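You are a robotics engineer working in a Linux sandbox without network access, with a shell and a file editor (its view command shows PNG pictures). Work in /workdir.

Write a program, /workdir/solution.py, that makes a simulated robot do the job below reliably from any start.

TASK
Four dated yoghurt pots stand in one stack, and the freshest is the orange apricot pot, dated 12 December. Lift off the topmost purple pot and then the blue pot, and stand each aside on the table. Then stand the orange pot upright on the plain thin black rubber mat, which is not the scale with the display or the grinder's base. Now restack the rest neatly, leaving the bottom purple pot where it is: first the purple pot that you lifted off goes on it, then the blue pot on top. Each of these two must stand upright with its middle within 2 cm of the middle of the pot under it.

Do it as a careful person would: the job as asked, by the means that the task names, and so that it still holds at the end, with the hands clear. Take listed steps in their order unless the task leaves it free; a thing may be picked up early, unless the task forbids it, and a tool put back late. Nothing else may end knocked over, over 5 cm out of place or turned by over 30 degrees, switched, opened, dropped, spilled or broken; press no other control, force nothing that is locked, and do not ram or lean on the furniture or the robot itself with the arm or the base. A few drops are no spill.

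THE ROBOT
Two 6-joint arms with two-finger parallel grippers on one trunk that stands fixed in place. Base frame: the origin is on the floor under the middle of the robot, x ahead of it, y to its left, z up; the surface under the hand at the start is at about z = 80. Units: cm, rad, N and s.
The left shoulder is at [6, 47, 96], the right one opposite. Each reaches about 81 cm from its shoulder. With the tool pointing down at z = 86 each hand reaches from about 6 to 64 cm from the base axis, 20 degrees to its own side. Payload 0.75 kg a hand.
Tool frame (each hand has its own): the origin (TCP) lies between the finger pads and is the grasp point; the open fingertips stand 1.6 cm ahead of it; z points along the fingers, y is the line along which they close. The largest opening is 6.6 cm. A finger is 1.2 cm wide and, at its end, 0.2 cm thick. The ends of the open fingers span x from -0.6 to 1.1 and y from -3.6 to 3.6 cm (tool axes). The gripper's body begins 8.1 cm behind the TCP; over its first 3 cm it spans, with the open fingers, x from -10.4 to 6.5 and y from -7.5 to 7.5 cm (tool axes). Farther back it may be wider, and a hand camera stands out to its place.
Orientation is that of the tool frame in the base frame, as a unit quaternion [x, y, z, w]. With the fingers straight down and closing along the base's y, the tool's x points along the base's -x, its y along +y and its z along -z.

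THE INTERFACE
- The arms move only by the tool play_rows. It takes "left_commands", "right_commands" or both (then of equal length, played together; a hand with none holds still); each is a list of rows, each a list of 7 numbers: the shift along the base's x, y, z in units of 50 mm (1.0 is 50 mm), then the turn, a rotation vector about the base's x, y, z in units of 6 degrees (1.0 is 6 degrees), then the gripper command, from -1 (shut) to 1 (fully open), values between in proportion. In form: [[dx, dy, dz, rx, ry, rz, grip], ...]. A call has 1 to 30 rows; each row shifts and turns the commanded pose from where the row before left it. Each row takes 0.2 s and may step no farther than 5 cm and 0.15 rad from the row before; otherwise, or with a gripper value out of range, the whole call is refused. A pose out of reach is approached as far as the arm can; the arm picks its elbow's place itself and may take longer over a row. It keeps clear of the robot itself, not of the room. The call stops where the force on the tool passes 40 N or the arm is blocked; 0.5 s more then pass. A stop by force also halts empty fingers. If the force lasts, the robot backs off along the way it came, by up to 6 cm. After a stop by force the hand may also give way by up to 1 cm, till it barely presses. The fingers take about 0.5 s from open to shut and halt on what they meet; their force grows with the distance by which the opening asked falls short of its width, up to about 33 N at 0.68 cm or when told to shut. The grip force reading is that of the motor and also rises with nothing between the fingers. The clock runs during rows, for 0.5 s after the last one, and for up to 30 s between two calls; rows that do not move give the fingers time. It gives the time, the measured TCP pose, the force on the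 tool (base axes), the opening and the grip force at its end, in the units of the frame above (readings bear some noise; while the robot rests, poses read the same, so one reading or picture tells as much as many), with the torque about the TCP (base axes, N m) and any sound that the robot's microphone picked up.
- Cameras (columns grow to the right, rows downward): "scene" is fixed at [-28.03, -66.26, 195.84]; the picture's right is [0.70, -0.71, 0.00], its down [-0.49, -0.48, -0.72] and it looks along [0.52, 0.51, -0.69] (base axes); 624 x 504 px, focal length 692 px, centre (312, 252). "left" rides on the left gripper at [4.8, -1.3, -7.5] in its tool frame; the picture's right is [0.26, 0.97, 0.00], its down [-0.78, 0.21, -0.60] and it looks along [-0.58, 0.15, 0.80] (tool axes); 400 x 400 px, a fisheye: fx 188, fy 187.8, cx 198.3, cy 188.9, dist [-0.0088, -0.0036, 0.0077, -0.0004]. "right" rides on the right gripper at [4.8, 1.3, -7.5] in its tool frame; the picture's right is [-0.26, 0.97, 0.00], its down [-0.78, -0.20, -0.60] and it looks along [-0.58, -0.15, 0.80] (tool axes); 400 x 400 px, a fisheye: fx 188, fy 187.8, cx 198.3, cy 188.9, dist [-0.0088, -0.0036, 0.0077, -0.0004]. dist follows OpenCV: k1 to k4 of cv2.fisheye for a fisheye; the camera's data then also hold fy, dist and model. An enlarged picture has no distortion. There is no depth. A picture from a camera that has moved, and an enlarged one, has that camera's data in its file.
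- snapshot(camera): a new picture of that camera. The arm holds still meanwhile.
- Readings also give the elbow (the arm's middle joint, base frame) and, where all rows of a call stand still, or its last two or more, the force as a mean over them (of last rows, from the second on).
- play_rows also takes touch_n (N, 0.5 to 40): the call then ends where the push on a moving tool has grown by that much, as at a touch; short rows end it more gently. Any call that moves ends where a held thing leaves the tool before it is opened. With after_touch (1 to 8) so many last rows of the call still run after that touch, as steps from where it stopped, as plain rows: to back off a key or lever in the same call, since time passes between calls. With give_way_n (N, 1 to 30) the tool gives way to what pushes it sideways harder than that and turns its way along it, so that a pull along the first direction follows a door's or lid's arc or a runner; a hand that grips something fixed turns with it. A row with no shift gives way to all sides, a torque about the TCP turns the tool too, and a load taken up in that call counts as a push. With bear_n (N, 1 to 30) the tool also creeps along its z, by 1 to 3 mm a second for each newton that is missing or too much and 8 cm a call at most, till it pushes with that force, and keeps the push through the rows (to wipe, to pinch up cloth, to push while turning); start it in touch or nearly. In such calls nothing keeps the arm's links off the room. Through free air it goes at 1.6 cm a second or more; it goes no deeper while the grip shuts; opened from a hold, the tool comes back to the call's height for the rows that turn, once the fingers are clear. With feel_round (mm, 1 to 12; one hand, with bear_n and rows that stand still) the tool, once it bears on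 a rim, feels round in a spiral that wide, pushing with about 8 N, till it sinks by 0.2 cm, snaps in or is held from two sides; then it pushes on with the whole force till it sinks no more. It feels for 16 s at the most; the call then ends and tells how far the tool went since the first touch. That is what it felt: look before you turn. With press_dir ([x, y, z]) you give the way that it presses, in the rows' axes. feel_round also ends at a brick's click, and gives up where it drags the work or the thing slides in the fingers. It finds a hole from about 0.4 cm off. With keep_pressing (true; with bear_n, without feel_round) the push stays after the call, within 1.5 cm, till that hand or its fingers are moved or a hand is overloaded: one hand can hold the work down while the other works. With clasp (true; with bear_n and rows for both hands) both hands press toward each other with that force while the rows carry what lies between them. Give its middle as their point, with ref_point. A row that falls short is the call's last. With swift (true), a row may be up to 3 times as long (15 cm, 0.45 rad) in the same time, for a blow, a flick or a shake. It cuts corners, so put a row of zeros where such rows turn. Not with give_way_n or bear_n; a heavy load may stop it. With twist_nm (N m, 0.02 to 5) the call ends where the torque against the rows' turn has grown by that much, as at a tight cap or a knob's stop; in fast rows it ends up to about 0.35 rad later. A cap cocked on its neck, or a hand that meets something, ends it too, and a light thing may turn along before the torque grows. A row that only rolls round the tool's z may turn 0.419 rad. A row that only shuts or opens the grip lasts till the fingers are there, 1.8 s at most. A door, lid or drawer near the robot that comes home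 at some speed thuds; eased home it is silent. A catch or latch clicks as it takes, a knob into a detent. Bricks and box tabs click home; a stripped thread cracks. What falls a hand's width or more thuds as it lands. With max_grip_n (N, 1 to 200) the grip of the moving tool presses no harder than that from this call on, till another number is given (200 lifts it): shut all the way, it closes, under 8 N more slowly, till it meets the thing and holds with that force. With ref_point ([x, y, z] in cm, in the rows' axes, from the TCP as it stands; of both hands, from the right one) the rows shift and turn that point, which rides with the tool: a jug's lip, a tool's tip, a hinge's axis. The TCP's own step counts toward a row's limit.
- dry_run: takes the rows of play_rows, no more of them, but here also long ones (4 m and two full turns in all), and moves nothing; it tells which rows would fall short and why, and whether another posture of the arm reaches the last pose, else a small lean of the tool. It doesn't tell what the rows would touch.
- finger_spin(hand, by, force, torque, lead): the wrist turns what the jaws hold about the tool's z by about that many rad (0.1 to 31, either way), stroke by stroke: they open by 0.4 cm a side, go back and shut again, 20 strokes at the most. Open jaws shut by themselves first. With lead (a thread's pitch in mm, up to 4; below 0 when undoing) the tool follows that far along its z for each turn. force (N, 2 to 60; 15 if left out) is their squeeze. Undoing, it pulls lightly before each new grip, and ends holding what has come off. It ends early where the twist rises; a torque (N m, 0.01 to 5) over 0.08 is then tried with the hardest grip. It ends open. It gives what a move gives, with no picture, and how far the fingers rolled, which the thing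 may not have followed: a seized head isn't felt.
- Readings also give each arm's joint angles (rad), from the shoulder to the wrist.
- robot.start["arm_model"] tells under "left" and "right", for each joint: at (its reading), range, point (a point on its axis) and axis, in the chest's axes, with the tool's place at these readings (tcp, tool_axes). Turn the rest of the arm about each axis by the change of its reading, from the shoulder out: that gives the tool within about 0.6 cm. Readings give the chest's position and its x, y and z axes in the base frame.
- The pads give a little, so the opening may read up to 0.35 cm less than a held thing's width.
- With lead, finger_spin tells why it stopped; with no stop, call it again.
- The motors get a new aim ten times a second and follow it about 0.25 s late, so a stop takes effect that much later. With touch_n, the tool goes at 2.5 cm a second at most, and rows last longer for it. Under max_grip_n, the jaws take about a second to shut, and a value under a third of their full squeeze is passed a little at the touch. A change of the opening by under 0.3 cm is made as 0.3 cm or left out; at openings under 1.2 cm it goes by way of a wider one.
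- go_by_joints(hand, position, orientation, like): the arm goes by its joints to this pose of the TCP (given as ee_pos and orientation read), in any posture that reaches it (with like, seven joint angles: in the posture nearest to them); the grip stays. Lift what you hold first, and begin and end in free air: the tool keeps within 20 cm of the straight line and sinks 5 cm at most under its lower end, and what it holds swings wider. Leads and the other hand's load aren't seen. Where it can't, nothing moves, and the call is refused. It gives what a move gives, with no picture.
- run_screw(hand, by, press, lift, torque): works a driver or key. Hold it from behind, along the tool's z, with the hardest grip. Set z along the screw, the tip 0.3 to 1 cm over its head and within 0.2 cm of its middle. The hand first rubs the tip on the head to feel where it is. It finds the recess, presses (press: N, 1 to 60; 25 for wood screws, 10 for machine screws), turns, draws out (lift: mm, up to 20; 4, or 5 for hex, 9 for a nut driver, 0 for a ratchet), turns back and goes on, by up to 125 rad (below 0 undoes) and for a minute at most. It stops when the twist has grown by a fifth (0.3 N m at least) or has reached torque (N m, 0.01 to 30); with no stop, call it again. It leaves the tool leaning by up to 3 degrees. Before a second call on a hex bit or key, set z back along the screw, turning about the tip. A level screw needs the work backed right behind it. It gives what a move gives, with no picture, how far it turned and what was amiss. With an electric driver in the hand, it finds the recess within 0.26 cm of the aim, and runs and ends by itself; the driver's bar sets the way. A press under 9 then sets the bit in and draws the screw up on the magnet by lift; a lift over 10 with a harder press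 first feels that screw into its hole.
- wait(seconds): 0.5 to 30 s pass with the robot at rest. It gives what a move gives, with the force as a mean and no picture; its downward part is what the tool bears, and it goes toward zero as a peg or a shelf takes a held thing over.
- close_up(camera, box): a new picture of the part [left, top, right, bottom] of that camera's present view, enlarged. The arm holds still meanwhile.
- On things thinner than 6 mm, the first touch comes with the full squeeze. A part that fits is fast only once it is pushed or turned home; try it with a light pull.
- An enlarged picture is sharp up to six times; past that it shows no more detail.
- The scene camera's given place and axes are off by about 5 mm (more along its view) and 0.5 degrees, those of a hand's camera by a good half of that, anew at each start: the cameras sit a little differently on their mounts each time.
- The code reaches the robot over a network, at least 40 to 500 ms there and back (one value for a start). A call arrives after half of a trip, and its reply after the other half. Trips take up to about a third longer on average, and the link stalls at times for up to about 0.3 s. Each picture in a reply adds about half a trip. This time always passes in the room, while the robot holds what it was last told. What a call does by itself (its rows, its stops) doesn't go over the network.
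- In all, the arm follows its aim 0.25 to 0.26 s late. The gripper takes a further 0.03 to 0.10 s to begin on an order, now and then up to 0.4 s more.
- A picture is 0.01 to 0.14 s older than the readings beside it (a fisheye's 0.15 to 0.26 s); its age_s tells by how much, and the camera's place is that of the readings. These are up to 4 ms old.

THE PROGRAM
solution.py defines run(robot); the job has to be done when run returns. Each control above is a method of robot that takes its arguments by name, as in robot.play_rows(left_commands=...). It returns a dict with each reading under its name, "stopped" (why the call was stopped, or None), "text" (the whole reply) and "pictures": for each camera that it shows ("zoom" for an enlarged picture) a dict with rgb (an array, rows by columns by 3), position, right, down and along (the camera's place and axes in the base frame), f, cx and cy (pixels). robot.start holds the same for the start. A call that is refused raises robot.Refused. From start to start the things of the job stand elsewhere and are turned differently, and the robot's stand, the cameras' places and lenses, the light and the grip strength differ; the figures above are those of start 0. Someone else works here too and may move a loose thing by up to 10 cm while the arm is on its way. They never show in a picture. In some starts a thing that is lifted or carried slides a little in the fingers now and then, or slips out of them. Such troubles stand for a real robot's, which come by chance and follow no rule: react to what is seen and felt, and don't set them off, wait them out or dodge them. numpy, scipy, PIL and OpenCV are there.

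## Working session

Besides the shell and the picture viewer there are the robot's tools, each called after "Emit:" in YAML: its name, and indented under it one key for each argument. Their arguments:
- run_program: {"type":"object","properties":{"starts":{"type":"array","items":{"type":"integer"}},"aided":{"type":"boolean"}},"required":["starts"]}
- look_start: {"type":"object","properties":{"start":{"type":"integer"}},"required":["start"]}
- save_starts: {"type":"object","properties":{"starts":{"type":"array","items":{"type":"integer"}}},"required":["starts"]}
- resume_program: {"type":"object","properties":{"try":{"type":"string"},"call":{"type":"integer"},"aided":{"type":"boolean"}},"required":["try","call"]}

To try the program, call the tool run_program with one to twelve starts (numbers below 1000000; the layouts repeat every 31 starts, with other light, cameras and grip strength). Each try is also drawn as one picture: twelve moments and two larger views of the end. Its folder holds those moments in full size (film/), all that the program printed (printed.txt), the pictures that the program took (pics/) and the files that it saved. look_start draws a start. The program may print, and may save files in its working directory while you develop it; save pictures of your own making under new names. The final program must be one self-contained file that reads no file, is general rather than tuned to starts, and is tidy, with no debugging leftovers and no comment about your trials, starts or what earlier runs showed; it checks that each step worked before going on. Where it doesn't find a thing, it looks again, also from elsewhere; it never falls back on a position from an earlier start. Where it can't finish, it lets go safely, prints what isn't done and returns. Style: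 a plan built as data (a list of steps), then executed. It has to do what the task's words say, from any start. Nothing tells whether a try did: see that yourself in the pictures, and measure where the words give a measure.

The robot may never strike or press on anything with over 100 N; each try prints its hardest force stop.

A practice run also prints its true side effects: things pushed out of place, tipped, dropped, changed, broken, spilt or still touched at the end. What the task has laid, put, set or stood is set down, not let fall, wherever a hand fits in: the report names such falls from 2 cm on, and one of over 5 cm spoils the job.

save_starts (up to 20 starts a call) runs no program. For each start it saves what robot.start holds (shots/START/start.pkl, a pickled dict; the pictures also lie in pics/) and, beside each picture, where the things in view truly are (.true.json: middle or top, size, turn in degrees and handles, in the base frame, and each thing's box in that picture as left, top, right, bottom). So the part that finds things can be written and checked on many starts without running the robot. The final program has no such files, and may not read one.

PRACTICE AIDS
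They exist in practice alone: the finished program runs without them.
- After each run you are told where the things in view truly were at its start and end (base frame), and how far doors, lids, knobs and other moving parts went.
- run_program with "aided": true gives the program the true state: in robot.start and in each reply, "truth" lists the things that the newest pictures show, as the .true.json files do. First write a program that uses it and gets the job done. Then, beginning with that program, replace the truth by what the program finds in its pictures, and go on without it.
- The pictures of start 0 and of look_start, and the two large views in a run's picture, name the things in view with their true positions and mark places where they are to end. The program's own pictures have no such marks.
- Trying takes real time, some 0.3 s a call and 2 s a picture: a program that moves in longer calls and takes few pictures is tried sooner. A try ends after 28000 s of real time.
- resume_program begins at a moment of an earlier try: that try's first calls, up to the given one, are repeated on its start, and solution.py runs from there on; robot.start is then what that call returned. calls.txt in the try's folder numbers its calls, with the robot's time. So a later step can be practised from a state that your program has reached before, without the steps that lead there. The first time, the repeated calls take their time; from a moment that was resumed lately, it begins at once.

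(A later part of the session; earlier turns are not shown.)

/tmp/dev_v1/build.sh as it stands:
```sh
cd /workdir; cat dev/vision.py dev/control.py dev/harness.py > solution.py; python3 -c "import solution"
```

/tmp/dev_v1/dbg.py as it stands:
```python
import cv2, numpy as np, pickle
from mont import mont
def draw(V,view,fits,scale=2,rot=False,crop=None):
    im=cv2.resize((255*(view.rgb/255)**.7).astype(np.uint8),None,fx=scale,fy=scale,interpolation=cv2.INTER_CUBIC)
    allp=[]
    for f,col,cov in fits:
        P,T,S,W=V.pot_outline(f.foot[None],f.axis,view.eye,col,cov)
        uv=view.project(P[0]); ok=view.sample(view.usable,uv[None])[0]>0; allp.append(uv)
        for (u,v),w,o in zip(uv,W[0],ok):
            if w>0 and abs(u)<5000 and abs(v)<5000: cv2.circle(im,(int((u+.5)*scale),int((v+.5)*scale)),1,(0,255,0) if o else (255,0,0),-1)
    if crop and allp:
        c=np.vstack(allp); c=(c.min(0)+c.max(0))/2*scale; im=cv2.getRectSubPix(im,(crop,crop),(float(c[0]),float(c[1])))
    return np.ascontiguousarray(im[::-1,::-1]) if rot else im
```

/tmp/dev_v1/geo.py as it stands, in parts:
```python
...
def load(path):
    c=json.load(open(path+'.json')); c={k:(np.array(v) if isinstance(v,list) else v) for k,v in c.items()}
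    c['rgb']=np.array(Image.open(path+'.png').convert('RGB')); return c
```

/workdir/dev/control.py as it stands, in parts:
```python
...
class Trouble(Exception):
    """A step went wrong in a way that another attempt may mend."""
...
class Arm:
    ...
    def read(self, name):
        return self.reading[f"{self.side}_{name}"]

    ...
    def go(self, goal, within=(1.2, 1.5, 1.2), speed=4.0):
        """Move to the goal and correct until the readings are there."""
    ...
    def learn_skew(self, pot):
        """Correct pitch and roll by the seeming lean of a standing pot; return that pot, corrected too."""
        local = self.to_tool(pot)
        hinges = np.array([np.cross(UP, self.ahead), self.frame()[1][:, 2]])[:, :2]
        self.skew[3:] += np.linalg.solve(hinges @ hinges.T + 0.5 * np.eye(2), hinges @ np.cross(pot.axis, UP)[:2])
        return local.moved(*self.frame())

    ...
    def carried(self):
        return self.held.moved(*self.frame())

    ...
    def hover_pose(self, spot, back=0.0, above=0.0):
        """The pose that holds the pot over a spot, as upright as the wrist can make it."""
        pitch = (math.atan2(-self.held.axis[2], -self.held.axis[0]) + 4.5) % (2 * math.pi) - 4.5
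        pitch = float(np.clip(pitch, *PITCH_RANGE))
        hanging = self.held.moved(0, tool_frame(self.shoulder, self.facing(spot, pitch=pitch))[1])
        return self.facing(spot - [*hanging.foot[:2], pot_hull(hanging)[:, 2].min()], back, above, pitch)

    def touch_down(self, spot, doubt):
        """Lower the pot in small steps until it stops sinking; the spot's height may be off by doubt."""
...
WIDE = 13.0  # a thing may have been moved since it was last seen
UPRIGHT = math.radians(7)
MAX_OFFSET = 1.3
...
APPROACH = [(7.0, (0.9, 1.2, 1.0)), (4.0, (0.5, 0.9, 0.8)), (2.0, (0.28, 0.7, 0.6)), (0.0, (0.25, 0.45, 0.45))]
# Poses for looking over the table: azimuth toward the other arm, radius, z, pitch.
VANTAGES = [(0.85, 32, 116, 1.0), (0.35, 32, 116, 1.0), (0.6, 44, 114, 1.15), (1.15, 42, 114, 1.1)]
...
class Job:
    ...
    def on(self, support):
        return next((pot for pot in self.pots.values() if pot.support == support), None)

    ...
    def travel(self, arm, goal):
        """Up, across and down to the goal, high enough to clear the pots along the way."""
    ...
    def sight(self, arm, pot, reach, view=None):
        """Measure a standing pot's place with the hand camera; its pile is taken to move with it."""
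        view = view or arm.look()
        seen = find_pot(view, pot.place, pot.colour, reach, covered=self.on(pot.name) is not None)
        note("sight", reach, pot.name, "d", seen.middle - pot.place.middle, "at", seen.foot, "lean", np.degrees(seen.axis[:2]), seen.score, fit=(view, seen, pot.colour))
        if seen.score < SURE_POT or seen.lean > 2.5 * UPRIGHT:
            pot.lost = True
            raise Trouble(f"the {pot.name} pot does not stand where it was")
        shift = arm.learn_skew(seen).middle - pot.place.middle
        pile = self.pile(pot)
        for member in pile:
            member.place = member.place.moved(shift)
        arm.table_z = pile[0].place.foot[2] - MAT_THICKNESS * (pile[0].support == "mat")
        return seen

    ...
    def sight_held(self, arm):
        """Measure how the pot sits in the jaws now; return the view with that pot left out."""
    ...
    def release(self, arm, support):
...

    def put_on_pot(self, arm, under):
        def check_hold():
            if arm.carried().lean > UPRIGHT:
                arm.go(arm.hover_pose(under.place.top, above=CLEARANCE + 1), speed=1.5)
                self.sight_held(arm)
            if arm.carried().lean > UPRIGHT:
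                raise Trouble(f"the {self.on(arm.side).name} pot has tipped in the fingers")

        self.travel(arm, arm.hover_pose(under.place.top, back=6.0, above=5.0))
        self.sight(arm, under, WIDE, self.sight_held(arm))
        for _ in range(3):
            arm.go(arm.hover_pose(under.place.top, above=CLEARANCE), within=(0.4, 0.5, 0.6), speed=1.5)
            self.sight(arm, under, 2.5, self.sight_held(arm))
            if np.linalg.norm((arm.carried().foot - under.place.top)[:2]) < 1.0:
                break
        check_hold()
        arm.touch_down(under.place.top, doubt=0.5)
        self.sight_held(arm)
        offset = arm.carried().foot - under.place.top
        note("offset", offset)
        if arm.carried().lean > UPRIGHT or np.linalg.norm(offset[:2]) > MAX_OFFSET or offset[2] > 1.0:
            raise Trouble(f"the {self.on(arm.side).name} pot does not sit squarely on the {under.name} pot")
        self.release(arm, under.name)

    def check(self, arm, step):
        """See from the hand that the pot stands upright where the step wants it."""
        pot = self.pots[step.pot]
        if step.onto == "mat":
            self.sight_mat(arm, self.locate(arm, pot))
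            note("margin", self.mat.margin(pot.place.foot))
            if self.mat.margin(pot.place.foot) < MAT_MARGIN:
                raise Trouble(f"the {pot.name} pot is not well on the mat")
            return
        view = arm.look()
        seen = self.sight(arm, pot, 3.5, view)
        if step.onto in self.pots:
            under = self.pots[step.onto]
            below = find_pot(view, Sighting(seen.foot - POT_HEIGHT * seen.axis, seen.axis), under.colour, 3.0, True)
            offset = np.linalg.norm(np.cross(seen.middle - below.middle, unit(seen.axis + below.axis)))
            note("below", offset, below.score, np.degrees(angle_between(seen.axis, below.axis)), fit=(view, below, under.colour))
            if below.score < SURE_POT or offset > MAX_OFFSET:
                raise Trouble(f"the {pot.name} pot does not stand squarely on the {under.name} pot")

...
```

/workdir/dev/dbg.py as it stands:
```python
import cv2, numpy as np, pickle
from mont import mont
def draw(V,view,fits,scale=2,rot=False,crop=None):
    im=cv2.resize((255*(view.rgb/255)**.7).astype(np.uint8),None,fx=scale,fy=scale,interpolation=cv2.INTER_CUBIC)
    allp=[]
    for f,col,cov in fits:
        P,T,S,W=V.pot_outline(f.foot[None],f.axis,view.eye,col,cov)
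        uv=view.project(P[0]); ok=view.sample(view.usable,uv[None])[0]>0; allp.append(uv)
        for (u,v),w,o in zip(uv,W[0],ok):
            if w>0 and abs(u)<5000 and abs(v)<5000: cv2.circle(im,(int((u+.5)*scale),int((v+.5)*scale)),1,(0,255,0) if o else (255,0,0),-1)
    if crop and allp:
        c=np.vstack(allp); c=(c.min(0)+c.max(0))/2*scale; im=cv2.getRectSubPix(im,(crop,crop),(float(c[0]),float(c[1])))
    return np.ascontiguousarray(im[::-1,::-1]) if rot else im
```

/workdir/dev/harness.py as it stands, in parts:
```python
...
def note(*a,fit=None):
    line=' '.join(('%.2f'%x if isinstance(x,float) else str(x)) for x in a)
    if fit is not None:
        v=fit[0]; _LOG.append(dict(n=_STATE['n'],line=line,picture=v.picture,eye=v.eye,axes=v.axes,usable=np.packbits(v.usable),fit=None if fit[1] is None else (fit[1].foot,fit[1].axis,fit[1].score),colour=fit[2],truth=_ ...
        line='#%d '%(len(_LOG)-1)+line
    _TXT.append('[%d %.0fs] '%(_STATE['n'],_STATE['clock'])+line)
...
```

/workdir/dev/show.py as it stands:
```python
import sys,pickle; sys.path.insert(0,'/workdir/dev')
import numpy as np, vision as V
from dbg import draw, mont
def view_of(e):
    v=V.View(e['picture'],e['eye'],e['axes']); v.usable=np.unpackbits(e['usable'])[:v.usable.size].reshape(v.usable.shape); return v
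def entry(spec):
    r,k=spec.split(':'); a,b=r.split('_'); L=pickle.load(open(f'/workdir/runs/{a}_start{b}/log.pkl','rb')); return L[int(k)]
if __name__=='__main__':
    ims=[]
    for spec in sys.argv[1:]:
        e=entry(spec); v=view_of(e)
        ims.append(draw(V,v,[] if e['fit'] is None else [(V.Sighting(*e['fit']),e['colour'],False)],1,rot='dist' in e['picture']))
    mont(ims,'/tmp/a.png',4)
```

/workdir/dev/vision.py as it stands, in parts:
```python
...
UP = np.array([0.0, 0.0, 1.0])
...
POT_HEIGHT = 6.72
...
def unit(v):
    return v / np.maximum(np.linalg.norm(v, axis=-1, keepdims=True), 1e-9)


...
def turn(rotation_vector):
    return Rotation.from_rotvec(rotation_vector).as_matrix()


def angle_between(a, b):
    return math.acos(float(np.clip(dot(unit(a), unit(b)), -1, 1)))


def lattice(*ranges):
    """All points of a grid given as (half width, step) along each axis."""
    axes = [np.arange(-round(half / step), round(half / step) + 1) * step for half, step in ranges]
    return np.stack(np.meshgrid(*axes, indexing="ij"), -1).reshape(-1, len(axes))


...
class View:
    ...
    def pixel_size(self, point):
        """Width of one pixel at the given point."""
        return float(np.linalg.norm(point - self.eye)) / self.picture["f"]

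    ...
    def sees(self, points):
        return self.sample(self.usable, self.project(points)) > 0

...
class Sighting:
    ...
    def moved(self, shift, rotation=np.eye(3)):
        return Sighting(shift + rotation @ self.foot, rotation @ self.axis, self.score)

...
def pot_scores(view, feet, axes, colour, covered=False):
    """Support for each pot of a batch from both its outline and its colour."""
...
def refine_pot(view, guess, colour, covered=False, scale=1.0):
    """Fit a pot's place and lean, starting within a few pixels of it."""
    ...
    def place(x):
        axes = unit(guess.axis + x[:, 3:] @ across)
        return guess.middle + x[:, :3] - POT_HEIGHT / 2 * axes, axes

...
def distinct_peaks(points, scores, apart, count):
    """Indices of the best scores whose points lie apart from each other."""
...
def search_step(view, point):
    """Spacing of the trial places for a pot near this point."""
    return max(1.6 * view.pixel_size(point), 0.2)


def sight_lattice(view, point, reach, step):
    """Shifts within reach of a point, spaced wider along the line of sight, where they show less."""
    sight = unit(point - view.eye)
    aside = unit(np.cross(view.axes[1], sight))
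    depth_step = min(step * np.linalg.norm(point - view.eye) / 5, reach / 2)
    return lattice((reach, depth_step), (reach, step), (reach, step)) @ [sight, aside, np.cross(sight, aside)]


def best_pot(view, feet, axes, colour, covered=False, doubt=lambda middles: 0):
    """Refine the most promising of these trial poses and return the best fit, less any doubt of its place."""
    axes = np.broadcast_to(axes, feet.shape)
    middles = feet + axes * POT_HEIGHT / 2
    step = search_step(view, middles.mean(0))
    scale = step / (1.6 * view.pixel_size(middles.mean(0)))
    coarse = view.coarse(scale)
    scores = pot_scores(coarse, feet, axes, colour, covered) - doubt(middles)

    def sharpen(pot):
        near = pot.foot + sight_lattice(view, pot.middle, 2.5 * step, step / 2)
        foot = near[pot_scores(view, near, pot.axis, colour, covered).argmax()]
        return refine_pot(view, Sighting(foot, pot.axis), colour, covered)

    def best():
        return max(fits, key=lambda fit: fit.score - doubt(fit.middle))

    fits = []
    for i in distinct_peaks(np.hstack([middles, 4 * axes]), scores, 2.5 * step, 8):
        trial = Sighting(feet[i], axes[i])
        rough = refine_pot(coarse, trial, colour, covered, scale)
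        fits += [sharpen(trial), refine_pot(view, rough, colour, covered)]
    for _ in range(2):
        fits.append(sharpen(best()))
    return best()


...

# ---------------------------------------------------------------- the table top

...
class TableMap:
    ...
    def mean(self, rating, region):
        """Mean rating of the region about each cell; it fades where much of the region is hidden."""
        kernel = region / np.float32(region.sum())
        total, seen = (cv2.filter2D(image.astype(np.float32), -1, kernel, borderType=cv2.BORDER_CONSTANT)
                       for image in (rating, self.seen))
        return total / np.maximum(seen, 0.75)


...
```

View /tmp/a.png

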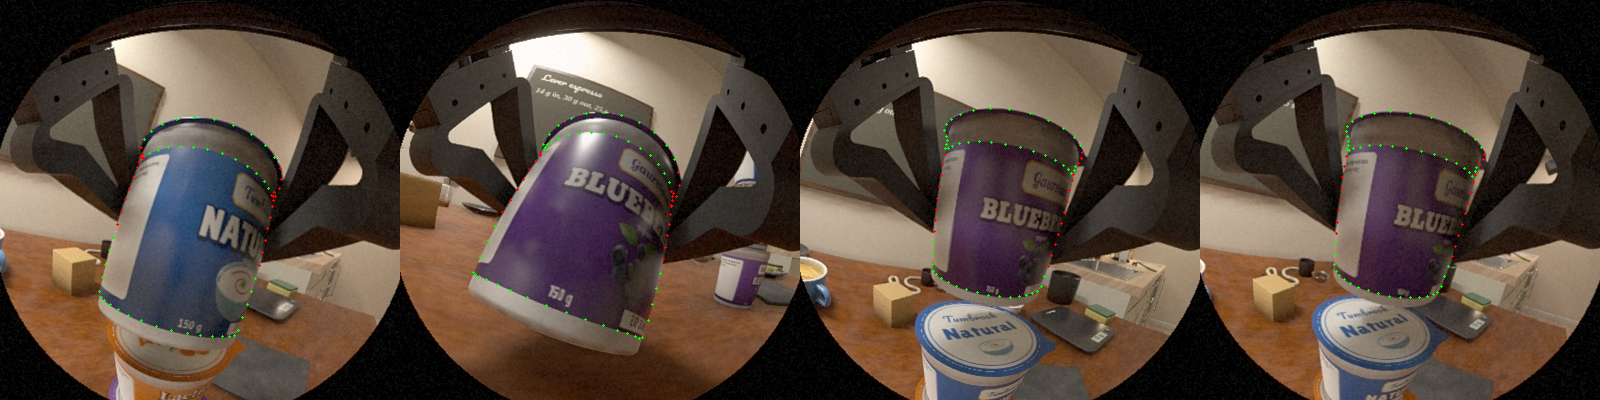

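Emit:
run_program:
  starts: [2,7,10,14]
  aided: true

```text
start 2: the program ran to its end; ended at 278 s after 199 calls; force stops 0; side effects: none; picture: runs/011_start2/film.png
truly, at the start (base frame, cm): yoghurt pot middle [44.0, 5.0, 103.5], turned -90.0 degrees; wooden table top [64.9, 30.0, 80.0], turned -90.0 degrees; yoghurt pot middle [44.0, 5.0, 96.8], turned -90.0 degrees; yoghurt pot middle [44.0, 5.0, 90.1], turned -90.0 degrees; tamping mat middle [46.2, -11.4, 80.3], turned 13.0 degrees; yoghurt pot middle [44.0, 5.0, 83.4], turned -90.0 degrees; basket box lid middle [59.0, 46.1, 86.4], turned to -0.0 degrees (shut 0.0, open 150.0); sponge middle [57.0, -52.0, 81.6]; basket box middle [59.4, 46.4, 83.2], turned 132.0 degrees
truly, at the end (base frame, cm): yoghurt pot middle [44.3, 4.8, 90.1], turned -92.0 degrees; wooden table top [64.9, 30.0, 80.0], turned -90.0 degrees; yoghurt pot middle [44.8, 4.2, 96.8], turned -89.0 degrees; yoghurt pot middle [46.8, -11.2, 84.0], turned -99.0 degrees; tamping mat middle [46.2, -11.4, 80.3], turned 13.0 degrees; yoghurt pot middle [44.0, 5.0, 83.4], turned -90.0 degrees; basket box lid middle [59.0, 46.1, 86.4], turned to -0.0 degrees (shut 0.0, open 150.0); sponge middle [57.0, -52.0, 81.6]; basket box middle [59.4, 46.4, 83.2], turned 132.0 degrees
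truly, parts that move: basket box lid turns from 0 (shut) to 150 (open) degrees: -0 at the start, -0 to -0 on the way, -0 at the end; tamper box lid turns from 0 (shut) to 150 (open) degrees: -0 at the start, -0 to -0 on the way, -0 at the end

start 7: the program ran to its end; ended at 312 s after 192 calls; force stops 0; side effects: none; picture: runs/011_start7/film.png
truly, at the start (base frame, cm): yoghurt pot middle [44.0, 5.0, 103.5], turned -90.0 degrees; wooden table top [64.9, 30.0, 80.0], turned -90.0 degrees; yoghurt pot middle [44.0, 5.0, 96.8], turned -90.0 degrees; yoghurt pot middle [44.0, 5.0, 90.1], turned -90.0 degrees; tamping mat middle [43.5, -11.1, 80.3], turned -150.0 degrees; yoghurt pot middle [44.0, 5.0, 83.4], turned -90.0 degrees; basket box lid middle [59.0, 46.1, 86.4], turned to -0.0 degrees (shut 0.0, open 150.0); sponge middle [57.0, -52.0, 81.6]; basket box middle [59.4, 46.4, 83.2], turned 132.0 degrees
truly, at the end (base frame, cm): yoghurt pot middle [44.0, 5.0, 90.1], turned -89.0 degrees; wooden table top [64.9, 30.0, 80.0], turned -90.0 degrees; yoghurt pot middle [44.1, 5.2, 96.8], turned -90.0 degrees; yoghurt pot middle [43.7, -10.6, 84.0], turned -99.0 degrees; tamping mat middle [43.5, -11.1, 80.3], turned -149.0 degrees; yoghurt pot middle [44.0, 5.0, 83.4], turned -90.0 degrees; basket box lid middle [59.0, 46.1, 86.4], turned to -0.0 degrees (shut 0.0, open 150.0); sponge middle [57.0, -52.0, 81.6]; basket box middle [59.4, 46.4, 83.2], turned 132.0 degrees
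truly, parts that move: basket box lid turns from 0 (shut) to 150 (open) degrees: -0 at the start, -0 to -0 on the way, -0 at the end; tamper box lid turns from 0 (shut) to 150 (open) degrees: -0 at the start, -0 to -0 on the way, -0 at the end

start 10: the program ran to its end; ended at 278 s after 198 calls; force stops 0; side effects: none; picture: runs/011_start10/film.png
truly, at the start (base frame, cm): yoghurt pot middle [49.0, 5.0, 103.5], turned -90.0 degrees; wooden table top [69.9, 30.0, 80.0], turned -90.0 degrees; yoghurt pot middle [49.0, 5.0, 96.8], turned -90.0 degrees; yoghurt pot middle [49.0, 5.0, 90.1], turned -90.0 degrees; tamping mat middle [48.8, -11.1, 80.3], turned 138.0 degrees; yoghurt pot middle [49.0, 5.0, 83.4], turned -90.0 degrees; basket box lid middle [64.0, 46.1, 86.4], turned to -0.0 degrees (shut 0.0, open 150.0)
truly, at the end (base frame, cm): yoghurt pot middle [49.3, 5.1, 90.1], turned -90.0 degrees; wooden table top [69.9, 30.0, 80.0], turned -90.0 degrees; yoghurt pot middle [49.4, 4.9, 96.8], turned -92.0 degrees; yoghurt pot middle [48.6, -10.6, 84.0], turned -100.0 degrees; tamping mat middle [48.8, -11.1, 80.3], turned 138.0 degrees; yoghurt pot middle [49.0, 5.0, 83.4], turned -90.0 degrees; basket box lid middle [64.0, 46.1, 86.4], turned to -0.0 degrees (shut 0.0, open 150.0)
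truly, parts that move: basket box lid turns from 0 (shut) to 150 (open) degrees: -0 at the start, -0 to -0 on the way, -0 at the end; tamper box lid turns from 0 (shut) to 150 (open) degrees: -0 at the start, -0 to -0 on the way, -0 at the end; right table drawer slides from 0 (shut) to 280 (open) mm: 0 at the start, 0 to 0 on the way, 0 at the end; kitchen scale tare button slides from 0 (shut) to 2 (open) mm: -0 at the start, -0 to -0 on the way, -0 at the end

start 14: the program ran to its end; ended at 373 s after 238 calls; force stops 0; side effects: none; picture: runs/011_start14/film.png
truly, at the start (base frame, cm): yoghurt pot middle [44.0, 0.0, 103.5], turned -90.0 degrees; yoghurt pot middle [44.0, 0.0, 96.8], turned -90.0 degrees; yoghurt pot middle [44.0, 0.0, 90.1], turned -90.0 degrees; tamping mat middle [45.3, -16.2, 80.3], turned 13.0 degrees; yoghurt pot middle [44.0, 0.0, 83.4], turned -90.0 degrees; kitchen scale tare button middle [49.4, -46.5, 81.9], slid to -0.0 (shut 0.0, open 0.2); basket box lid middle [59.0, 41.1, 86.4], turned to -0.0 degrees (shut 0.0, open 150.0); basket box middle [59.4, 41.4, 83.2], turned 132.0 degrees; espresso cup middle [52.5, 66.0, 82.8], turned 180.0 degrees; sponge middle [57.0, -57.0, 81.6]; kitchen scale middle [58.0, -41.0, 80.9], turned -90.0 degrees
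truly, at the end (base frame, cm): yoghurt pot middle [44.4, -0.3, 90.1], turned -90.0 degrees; wooden table top [64.9, 25.0, 80.0], turned -90.0 degrees; yoghurt pot middle [43.7, -0.6, 96.8], turned -88.0 degrees; yoghurt pot middle [45.9, -15.9, 84.0], turned -102.0 degrees; tamping mat middle [45.3, -16.2, 80.3], turned 13.0 degrees; yoghurt pot middle [44.0, 0.0, 83.4], turned -90.0 degrees; kitchen scale tare button middle [49.4, -46.5, 81.9], slid to -0.0 (shut 0.0, open 0.2); basket box lid middle [59.0, 41.1, 86.4], turned to -0.0 degrees (shut 0.0, open 150.0); basket box middle [59.4, 41.4, 83.2], turned 132.0 degrees; espresso cup middle [52.5, 66.0, 82.8], turned 180.0 degrees; sponge middle [57.0, -57.0, 81.6]
truly, parts that move: kitchen scale tare button slides from 0 (shut) to 2 (open) mm: -0 at the start, -0 to -0 on the way, -0 at the end; basket box lid turns from 0 (shut) to 150 (open) degrees: -0 at the start, -0 to -0 on the way, -0 at the end; tamper box lid turns from 0 (shut) to 150 (open) degrees: -0 at the start, -0 to -0 on the way, -0 at the end
Trouble: the blue pot does not stand squarely on the upper purple pot
```

```bash
cd /workdir; grep -v -e glide -e truth -e TEXT -e miss -e down runs/011_start10/notes.txt | cut -c1-170 | head -60; echo; grep -e STEP -e TROUB -e held -e pivot -e offset -e below -e INSP runs/011_start14/notes.txt | cut -c1-150
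```

```text
[3 2s] #0 search stack Sighting(foot=array([49.67,  3.69, 80.  ]), axis=array([0., 0., 1.]), score=np.float64(0.5501181904537766))
[4 2s] #1 search mat Mat(middle=array([ 49.93, -13.17,  80.33]), yaw=np.float64(2.415895424888606), score=0.672778508454838)
[4 2s] STEP Step(pot='upper purple', onto='table', lasts=False)
[6 8s] #2 sight 13.00 upper purple d [-0.82  1.8  -0.9 ] at [48.79  5.58 99.26] lean [ 1.14 -1.62] 0.66
[9 12s] #3 sight 3.70 upper purple d [ 0.42  0.15 -0.35] at [49.4   5.47 99.13] lean [ 1.17 -0.36] 0.66
[11 15s] #4 sight 2.80 upper purple d [ 0.2  -0.28  0.16] at [49.63  5.14 99.39] lean [0.46 0.03] 0.63
[13 16s] #5 sight 2.20 upper purple d [-0.17  0.03  0.03] at [49.46  5.14 99.44] lean [0.34 0.37] 0.67
[15 18s] #6 sight 1.60 upper purple d [-0.03  0.03 -0.01] at [49.43  5.18 99.43] lean [0.23 0.06] 0.66
[16 21s] gap 5.56 9.80
[19 23s] #7 held [ 0.    0.08 -0.01] lean [ 1.88 -0.84] 0.56 gap 5.56
[22 29s] #8 held [0.02 0.01 0.01] lean [-0.49  0.48] 0.57 gap 5.56
[22 29s] #9 spot [50.94 21.68 79.27] bare 0.95 0.95 [50.94 21.68 79.27]
[25 33s] #10 held [-0.02 -0.   -0.01] lean [0.41 0.1 ] 0.56 gap 5.56
[34 40s] #11 held [ 0.02 -0.02  0.03] lean [0.34 0.21] 0.62 gap 5.56
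[39 47s] #12 sight 3.50 upper purple d [-0.17  0.1   0.06] at [51.14 21.66 79.38] lean [ 0.42 -0.46] 0.64
[39 47s] STEP Step(pot='blue', onto='table', lasts=False)
[42 52s] #13 sight 13.00 blue d [-1.09  0.49  0.74] at [48.19  5.78 93.46] lean [ 2.76 -1.85] 0.57
[45 56s] #14 sight 3.70 blue d [ 0.85 -0.21 -0.3 ] at [49.73  5.02 93.57] lean [-3.48  2.53] 0.57
[47 58s] #15 sight 2.80 blue d [ 0.07 -0.16 -0.56] at [49.56  5.1  92.61] lean [ 0.28 -0.57] 0.61
[51 62s] #16 sight 2.20 blue d [-0.08  0.18  0.17] at [49.54  5.2  92.82] lean [-0.56  0.62] 0.61
[53 64s] #17 sight 1.60 blue d [-0.01 -0.06 -0.16] at [49.46  5.18 92.63] lean [ 0.71 -0.02] 0.61
[54 67s] gap 5.59 9.60
[57 70s] #18 held [0.06 0.14 0.05] lean [-0.42  0.95] 0.58 gap 5.59
[60 76s] #19 held [-0.   -0.   -0.02] lean [1.17 0.68] 0.59 gap 5.59
[60 76s] #20 spot [55.5  35.18 79.19] bare 0.95 0.95 [55.5  35.18 79.19]
[63 80s] #21 held [0.01 0.   0.03] lean [-0.66  0.52] 0.58 gap 5.59
[71 87s] #22 held [-0.15  0.04  0.01] lean [0.66 0.  ] 0.56 gap 5.56
[76 94s] #23 sight 3.50 blue d [0.09 0.1  0.14] at [55.72 35.12 79.48] lean [-0.6   0.07] 0.56
[76 94s] STEP Step(pot='orange', onto='mat', lasts=True)
[81 107s] #24 sight 13.00 orange d [-0.24 -0.66  0.33] at [49.22  4.57 86.24] lean [ 0.73 -0.78] 0.45
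[83 110s] #25 sight 3.70 orange d [ 1.34 -0.75 -0.07] at [50.53  3.69 86.16] lean [0.77 1.34] 0.58
[85 112s] #26 sight 3.70 orange d [-0.1  -0.05  0.04] at [50.45  3.73 86.32] lean [ 0.76 -0.06] 0.54
[87 114s] #27 sight 2.80 orange d [-0.06  0.22  0.16] at [50.41  4.   86.52] lean [-0.06 -0.48] 0.54
[89 116s] #28 sight 2.20 orange d [-0.14  0.14 -0.05] at [50.2   4.04 86.45] lean [1.11 1.21] 0.56
[91 118s] #29 sight 1.60 orange d [-0.12 -0.07 -0.04] at [50.15  4.07 86.45] lean [-0.13 -0.49] 0.68
[92 120s] gap 5.51 9.60
[95 123s] #30 held [0.17 0.31 0.41] lean [-3.83 -4.64] 0.56 gap 5.51
[98 128s] #31 held [ 0.03 -0.02 -0.03] lean [0.88 0.66] 0.49 gap 5.51
[98 128s] #32 mat [ 49.94 -11.55  80.11] 0.90 was [ 49.93 -13.17  80.33]
[101 133s] #33 held [-0.02  0.01 -0.01] lean [1.4  0.46] 0.53 gap 5.51
[109 140s] #34 held [-0.01 -0.01 -0.01] lean [ 0.17 -0.76] 0.51 gap 5.51
[116 150s] #35 sight 13.00 orange d [-0.37 -0.55 -0.24] at [ 49.8  -11.99  80.46] lean [-1.81  0.16] 0.43
[116 150s] #36 mat [ 49.97 -12.31  80.35] 0.96 was [ 49.94 -11.55  80.11]
[116 150s] margin 6.37
[116 150s] STEP Step(pot='upper purple', onto='bottom purple', lasts=True)
[122 163s] #37 sight 13.00 upper purple d [-0.05 -0.05 -0.45] at [51.15 21.59 78.99] lean [-0.32 -0.06] 0.64
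[124 167s] #38 sight 3.70 upper purple d [ 0.25 -0.05  0.19] at [51.34 21.58 79.14] lean [ 0.1  -0.39] 0.55
[126 169s] #39 sight 2.80 upper purple d [ 0.22 -0.13  0.05] at [51.48 21.53 79.23] lean [ 1.69 -1.38] 0.53
[128 171s] #40 sight 2.20 upper purple d [-0.11 -0.03  0.04] at [51.47 21.42 79.37] lean [-0.08  0.17] 0.60
[130 173s] #41 sight 1.60 upper purple d [-0.09  0.05 -0.08] at [51.4  21.42 79.29] lean [-0.4   0.92] 0.58
[131 176s] gap 5.59 9.50
[133 178s] #42 held [-0.07 -0.03  0.02] lean [0.96 0.1 ] 0.63 gap 5.59
[136 183s] #43 held [ 0.   -0.01  0.02] lean [0.17 0.2 ] 0.63 gap 5.59
[136 183s] #44 sight 13.00 bottom purple d [-0.73  1.12 -0.19] at [49.45  5.15 79.54] lean [-0.75  0.15] 0.71
[138 187s] #45 held [-0.    0.   -0.03] lean [ 1.68 -0.62] 0.63 gap 5.59
[138 187s] #46 sight 2.50 bottom purple d [ 0.06  0.1  -0.15] at [49.36  5.32 79.35] lean [ 0.39 -0.26] 0.59
[145 194s] #47 held [ 0.   -0.    0.04] lean [0.22 0.1 ] 0.57 gap 5.59
[145 194s] offset [ 0.18  0.03 -0.09]
[150 201s] #48 sight 3.50 upper purple d [-0.02  0.19  0.26] at [49.6   5.49 86.24] lean [-0.35  0.14] 0.59
[150 201s] #49 below 0.34 0.61 1.43

[12 19s] STEP Step(pot='upper purple', onto='table', lasts=False)
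[28 46s] #10 held [ 0.02 -0.06 -0.  ] lean [ 0.85 -0.51] 0.60 gap 5.58
[31 52s] #11 held [0.   0.02 0.01] lean [-0.2   0.93] 0.61 gap 5.58
[34 56s] #13 held [ 0.01 -0.01 -0.03] lean [ 1.8 -0.3] 0.59 gap 5.58
[43 65s] #14 held [-0.04  0.01  0.05] lean [1.22 0.71] 0.66 gap 5.58
[48 72s] STEP Step(pot='blue', onto='table', lasts=False)
[63 94s] #21 held [-0.02 -0.03  0.02] lean [-0.06  0.05] 0.61 gap 5.58
[66 100s] #22 held [ 0.03  0.01 -0.02] lean [0.78 0.44] 0.60 gap 5.58
[69 104s] #24 held [ 0.02  0.01 -0.03] lean [ 1.16 -0.19] 0.56 gap 5.58
[78 114s] #25 held [-0.05 -0.01  0.06] lean [0.3  1.61] 0.65 gap 5.58
[83 120s] STEP Step(pot='orange', onto='mat', lasts=True)
[100 151s] #32 held [-0.08  0.02  0.  ] lean [ 0.46 -0.35] 0.55 gap 5.61
[102 155s] #33 held [-0.01 -0.01  0.  ] lean [-1.74 -1.09] 0.57 gap 5.61
[105 161s] #35 held [-0.08 -0.05  0.04] lean [1.59 1.45] 0.62 gap 5.58
[114 170s] #36 held [-0.01 -0.01  0.01] lean [ 0.22 -0.29] 0.59 gap 5.58
[121 180s] STEP Step(pot='upper purple', onto='bottom purple', lasts=True)
[142 214s] #45 held [-0.09 -0.15 -0.02] lean [ 0.53 -0.2 ] 0.63 gap 5.51
[145 218s] #46 held [0.02 0.02 0.01] lean [-0.29  0.95] 0.64 gap 5.51
[147 224s] #48 held [ 0.   -0.   -0.01] lean [ 0.66 -0.08] 0.62 gap 5.51
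[155 233s] #50 held [-0.01  0.    0.01] lean [0.04 1.25] 0.60 gap 5.51
[155 233s] offset [ 0.27 -0.39 -0.02]
[160 240s] #52 below 0.64 0.60 0.83
[160 240s] STEP Step(pot='blue', onto='upper purple', lasts=True)
[175 264s] #58 held [0.09 0.05 0.03] lean [-0.18 -0.08] 0.51 gap 5.58
[178 271s] #59 held [ 0.03  0.03 -0.05] lean [ 2.11 -0.57] 0.54 gap 5.58
[180 276s] #61 held [ 0.   -0.   -0.03] lean [ 1.83 -0.27] 0.55 gap 5.58
[182 279s] #63 held [ 0.03 -0.03 -0.05] lean [ 2.13 -0.23] 0.55 gap 5.58
[188 286s] #65 held [-0.01  0.1   0.14] lean [-3.44  5.57] 0.51 gap 5.58
[188 286s] offset [ 0.35 -0.25  0.23]
[193 294s] #67 below 1.12 0.60 2.40
[193 294s] INSPECT Step(pot='blue', onto='upper purple', lasts=True)
[195 297s] #69 below 1.40 0.62 2.00
[195 297s] TROUBLE the blue pot does not stand squarely on the upper purple pot
[198 306s] STEP Step(pot='blue', onto='upper purple', lasts=True)
[213 330s] #75 held [ 0.1  -0.01  0.  ] lean [1.13 0.55] 0.50 gap 5.58
[215 332s] #76 held [0.32 0.27 0.43] lean [-5.14 -6.35] 0.49 gap 5.58
[217 337s] #78 held [-0.   -0.1  -0.03] lean [0.06 1.23] 0.50 gap 5.58
[222 344s] #80 held [-0.1  -0.01  0.07] lean [1.37 0.11] 0.55 gap 5.58
[222 344s] offset [-0.24  0.18  0.46]
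[227 351s] #82 below 0.56 0.50 0.22
[227 351s] INSPECT Step(pot='blue', onto='upper purple', lasts=True)
[229 354s] #84 below 0.67 0.56 1.11
[229 354s] INSPECT Step(pot='upper purple', onto='bottom purple', lasts=True)
[231 357s] #86 below 0.51 0.53 1.55
[231 357s] INSPECT Step(pot='orange', onto='mat', lasts=True)
```

View /workdir/runs/011_start14/film.png

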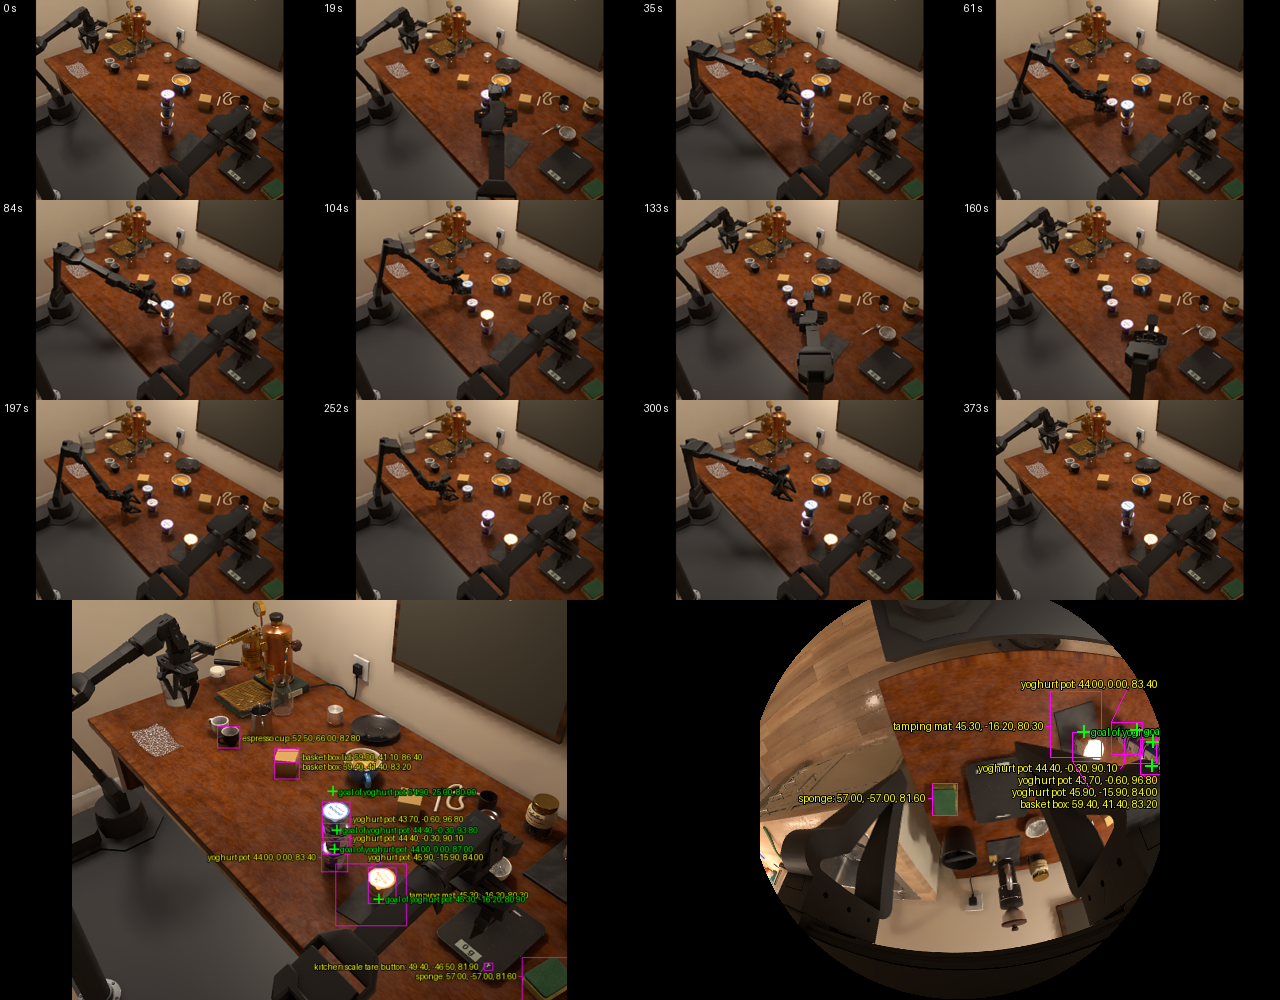

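```bash
cd /workdir; sed -n '/175 264s/,/195 297s/p' runs/011_start14/notes.txt | cut -c1-210 | grep -v TEXT; python3 dev/show.py 011_14:60 011_14:62 011_14:64 011_14:65 011_14:66 011_14:67 011_14:76 011_10:30
```

```text
[175 264s]    truth t[45.3,-16.2,80.3]/0 y[44.4,-0.3,90.1]/0 y[54.3,30.5,86.3]/1 y[45.9,-15.9,84.0]/0 y[44.0,0.0,83.4]/0
[175 264s] #58 held [0.09 0.05 0.03] lean [-0.18 -0.08] 0.51 gap 5.58
[176 267s]   glide left to [-0.35 50.92 99.86  0.62  0.  ] lead [-0.11  4.05 -1.39 -0.86] err [ 0.07  0.17  0.5  -0.72  0.41]
[177 271s]   glide left to [ -0.91  54.91 101.85   0.63   0.  ] lead [-0.39  0.36 -1.96 -0.34] err [ 0.16 -0.08 -0.09 -0.05 -0.57]
[178 271s]    truth t[45.3,-16.2,80.3]/0 y[40.3,4.3,101.7]/2 y[44.4,-0.3,90.1]/0 y[45.9,-15.9,84.0]/0 y[44.0,0.0,83.4]/0
[178 271s] #59 held [ 0.03  0.03 -0.05] lean [ 2.11 -0.57] 0.54 gap 5.58
[178 271s] #60 sight 13.00 upper purple d [0.52 0.43 0.3 ] at [43.98 -0.9  87.09] lean [-2.49 -0.18] 0.57
[179 276s]   glide left to [ -0.9   60.71 100.12   0.59   0.  ] lead [-0.04  0.66 -1.86 -0.59] err [ 0.13  0.05 -0.11  0.03 -0.  ]
[180 276s]    truth t[45.3,-16.2,80.3]/0 y[44.4,0.0,100.0]/2 y[44.4,-0.3,90.1]/0 y[45.9,-15.9,84.0]/0 y[44.0,0.0,83.4]/0
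[180 276s] #61 held [ 0.   -0.   -0.03] lean [ 1.83 -0.27] 0.55 gap 5.58
[180 276s] #62 sight 2.50 upper purple d [ 0.02 -0.17 -0.07] at [43.11 -0.5  87.  ] lean [ 8.8  -8.87] 0.56
[181 279s]   glide left to [ -0.9   62.25 100.24   0.57   0.  ] lead [-0.08  0.22 -2.83  0.79] err [ 0.03 -0.07  0.01 -0.34  0.13]
[182 279s]    truth t[45.3,-16.2,80.3]/0 y[45.1,-1.2,100.3]/5 y[44.4,-0.3,90.1]/0 y[45.9,-15.9,84.0]/0 y[44.0,0.0,83.4]/0
[182 279s] #63 held [ 0.03 -0.03 -0.05] lean [ 2.13 -0.23] 0.55 gap 5.58
[182 279s] #64 sight 2.50 upper purple d [ 0.44 -0.15 -0.42] at [45.04 -2.2  86.63] lean [-0.15  0.21] 0.56
[183 283s]   glide left to [-0.9  62.57 97.98  0.54  0.  ] lead [ 0.03  0.61 -0.21 -0.84] err [-0.04  0.05 -0.15  0.19 -0.34]
[184 284s]   glide left to [-0.9  62.57 97.38  0.54  0.  ] lead [ 0.12  0.7   0.12 -1.37] err [-0.05  0.01  0.    0.17 -0.21]
[185 285s] down 0.11 F [ 0.4 -1.7  4.9]
[186 286s] down 0.03 F [ 3.3 -4.5  6. ]
[187 286s] down 0.00 F [ 3.4 -3.4  8.1]
[188 286s]    truth t[45.3,-16.2,80.3]/0 y[45.8,-1.4,96.9]/3 y[44.4,-0.4,90.1]/1 y[45.9,-15.9,84.0]/0 y[44.0,0.0,83.4]/0
[188 286s] #65 held [-0.01  0.1   0.14] lean [-3.44  5.57] 0.51 gap 5.58
[188 286s] offset [ 0.35 -0.25  0.23]
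[191 292s]   glide left to [-0.9  59.11 97.04  0.53  0.01] lead [-0.03  4.58  0.55 -1.39] err [-0.01  0.03 -0.95  1.07 -0.13]
[192 294s]   glide left to [-0.9  53.85 97.88  0.59  0.  ] lead [-0.22  3.97 -0.15  0.69] err [ 0.11 -0.04  0.22 -0.65  0.17]
[193 294s]    truth t[45.3,-16.2,80.3]/0 y[45.4,-1.1,96.8]/0 y[44.3,-0.3,90.1]/0 y[45.9,-15.9,84.0]/0 y[44.0,0.0,83.4]/0
[193 294s] #66 sight 3.50 blue d [-0.57  0.49  0.92] at [45.02 -2.12 94.52] lean [-3.9   3.33] 0.58
[193 294s] #67 below 1.12 0.60 2.40
[193 294s] INSPECT Step(pot='blue', onto='upper purple', lasts=True)
[194 297s]   glide left to [-0.9  53.09 98.3   0.59  0.  ] lead [-0.78  4.12  0.5  -1.39] err [ 0.21  0.17  0.2  -0.29 -0.04]
[195 297s]    truth t[45.3,-16.2,80.3]/0 y[45.4,-1.1,96.8]/0 y[44.3,-0.3,90.1]/0 y[45.9,-15.9,84.0]/0 y[44.0,0.0,83.4]/0
```

View /tmp/a.png

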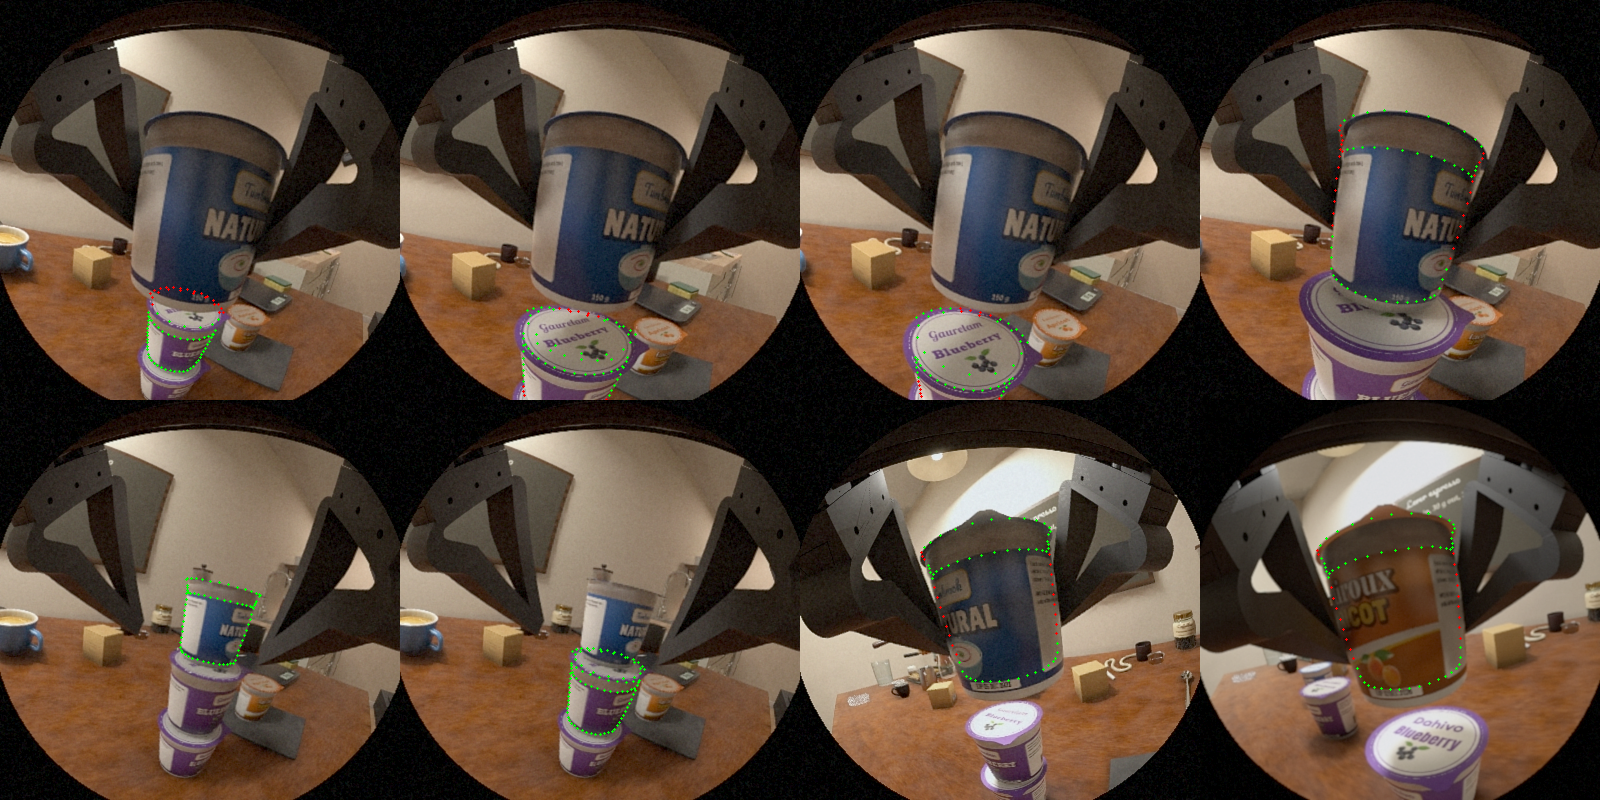

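```bash
cd /workdir; python3 - <<'E'
p='dev/vision.py'; s=open(p).read()
a=s.index("def best_pot"); b=s.index("# ---------------------------------------------------------------- the table top")
s=s[:a]+'''def best_pot(view, feet, axes, colour, doubt, covered=False):
    """Refine the most promising of these trial poses; return the fit with the best score less doubt(middle, axis)."""
    axes = np.broadcast_to(axes, feet.shape)
    middles = feet + axes * POT_HEIGHT / 2
    step = search_step(view, middles.mean(0))
    scale = step / (1.6 * view.pixel_size(middles.mean(0)))
    coarse = view.coarse(scale)
    doubts = doubt(middles, axes)
    scores = pot_scores(coarse, feet, axes, colour, covered) - doubts

    def sharpen(pot):
        near = pot.foot + sight_lattice(view, pot.middle, 2.5 * step, step / 2)
        foot = near[pot_scores(view, near, pot.axis, colour, covered).argmax()]
        return refine_pot(view, Sighting(foot, pot.axis), colour, covered)

    def best():
        return max(fits, key=lambda fit: fit.score - doubt(fit.middle, fit.axis))

    fits = []
    for i in distinct_peaks(np.hstack([middles, 4 * axes]), scores, 2.5 * step, 8) + [doubts.argmin()]:
        trial = Sighting(feet[i], axes[i])
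        rough = refine_pot(coarse, trial, colour, covered, scale)
        fits += [sharpen(trial), refine_pot(view, rough, colour, covered)]
    for _ in range(2):
        fits.append(sharpen(best()))
    return best()


def find_pot(view, guess, colour, reach, covered=False):
    """The best-fitting pot of this colour within reach of the guess, at about the same height."""
    ahead = unit((guess.middle - view.eye) * [1, 1, 0])
    spread = np.array([ahead / (0.6 * reach), np.cross(UP, ahead) / reach, UP / min(0.6 * reach, 2.0)])

    def doubt(middles, axes):
        return 0.05 * np.square((middles - guess.middle) @ spread.T).sum(-1) + 4 * (1 - axes @ guess.axis)

    shifts = sight_lattice(view, guess.middle, reach, search_step(view, guess.middle))
    shifts = shifts[doubt(guess.middle + shifts, guess.axis) < 0.11]
    return best_pot(view, guess.foot + shifts, guess.axis, colour, doubt, covered)


def find_held_pot(view, guess, colour, place, axes):
    """The pot in the jaws of a tool at this place, which may have slid and tipped from the guess."""
    shifts = lattice((2.4, 0.2), (2.4, 0.2)) @ axes.T[[0, 2]]
    tips = turn(np.radians(np.arange(-48, 61, 6))[:, None] * axes[:, 1])
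    feet = (place + tips @ (guess.foot - place))[:, None] + shifts

    def doubt(middles, axes):
        shift = np.linalg.norm(middles - guess.middle, axis=-1)
        return 0.01 * shift + np.minimum(0.05 * shift + 0.4 * np.linalg.norm(axes - guess.axis, axis=-1), 0.06)

    return best_pot(view, feet.reshape(-1, 3), np.repeat(tips @ guess.axis, len(shifts), 0), colour, doubt)


'''+s[b:]
open(p,'w').write(s)
p='dev/control.py'; s=open(p).read()
s=s.replace('''        shift = arm.learn_skew(seen).middle - pot.place.middle
''','''        if view.sees(seen.foot):
            shift = arm.learn_skew(seen).middle - pot.place.middle
        else:  # a lid alone tells its place but not its lean
            shift = seen.top - pot.place.top
''')
a=s.index("    def put_on_pot"); b=s.index("    def check(self")
s=s[:a]+'''    def put_on_pot(self, arm, under):
        name = self.on(arm.side).name

        def offset(reach):
            """Where the held pot's foot is, seen from the lid under it."""
            self.sight(arm, under, reach, self.sight_held(arm))
            note("offset", arm.carried().foot - under.place.top)
            if arm.carried().lean > 2 * UPRIGHT:
                raise Trouble(f"the {name} pot has tipped in the fingers")
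            return arm.carried().foot - under.place.top

        self.travel(arm, arm.hover_pose(under.place.top, back=6.0, above=5.0))
        offset(WIDE)
        for above, allowed in DESCENT:
            for _ in range(3):
                arm.go(arm.hover_pose(under.place.top, above=above), within=(allowed / 2, allowed / 2, 0.6), speed=1.5)
                if np.linalg.norm(offset(2.5)[:2]) < allowed:
                    break
        arm.touch_down(under.place.top, doubt=0.5)
        *aside, gap = offset(2.0)
        if arm.carried().lean > UPRIGHT or np.linalg.norm(aside) > MAX_OFFSET or gap > 1.0:
            raise Trouble(f"the {name} pot does not sit squarely on the {under.name} pot")
        self.release(arm, under.name)

'''+s[b:]
s=s.replace('''# Poses for looking''','''# Stops on the way down onto a pot: height above its lid, and the offset allowed.
DESCENT = [(3.0, 1.2), (1.3, 0.5)]
# Poses for looking''')
open(p,'w').write(s)
E
cat > dev/t10.py <<'E'
# re-fit held views from the previous held fit (same hand frame approx) and lid-only views
import sys,glob,time,pickle; sys.path.insert(0,'/workdir/dev')
from show import *
from vision import *
np.set_printoptions(precision=2,suppress=True,linewidth=200)
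for run in sorted(glob.glob(sys.argv[1])):
    L=pickle.load(open(run+'/log.pkl','rb')); prev=None; out=[]
    for k,e in enumerate(L):
        if e['fit'] is None: continue
        v=view_of(e); f=Sighting(*e['fit'])
        if e['line'].startswith('held'):
            guess=prev.moved(v.eye,v.axes.T)
            side=min(('left','right'),key=lambda s:np.linalg.norm(e['reading'][s+'_ee_pos']-v.eye))
            from scipy.spatial.transform import Rotation
            g=find_held_pot(v,guess,e['colour'],np.array(e['reading'][side+'_ee_pos']),Rotation.from_quat(e['reading'][side+'_orientation']).as_matrix())
            out.append('%d:%.0f/%.0f(%.2f)'%(k,np.degrees(angle_between(f.axis,guess.axis)),np.degrees(angle_between(g.axis,guess.axis)),g.score))
            prev=g.moved(-v.axes@v.eye,v.axes)
        elif e['line'].startswith('sight 1.6'): prev=f.moved(-v.axes@v.eye,v.axes)
    print(run,' '.join(out))
E
python3 dev/t10.py 'runs/011_start1*'; sh dev/build.sh
```

```text
runs/011_start10 7:1/1(0.56) 8:1/1(0.57) 10:0/0(0.56) 11:1/1(0.62) 18:0/0(0.58) 19:1/1(0.59) 21:1/0(0.59) 22:1/1(0.55) 30:6/0(0.52) 31:5/0(0.48) 33:5/5(0.53) 34:0/0(0.52) 42:0/0(0.63) 43:1/1(0.63) 45:1/1(0.62) 47:2/2(0.57) 55:4/3(0.55) 56:3/2(0.50) 58:1/1(0.56) 60:1/2(0.58)
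runs/011_start14 10:0/0(0.60) 11:1/1(0.62) 13:0/0(0.61) 14:2/1(0.64) 21:1/0(0.60) 22:0/0(0.60) 24:1/1(0.56) 25:1/1(0.65) 32:1/1(0.55) 33:1/1(0.57) 35:1/1(0.62) 36:1/1(0.59) 45:0/0(0.63) 46:1/1(0.64) 48:0/0(0.62) 50:0/0(0.60) 58:1/1(0.52) 59:2/2(0.54) 61:1/1(0.53) 63:3/0(0.54) 65:4/1(0.50) 75:1/1(0.48) 76:7/0(0.49) 78:6/0(0.48) 80:4/2(0.52)
```

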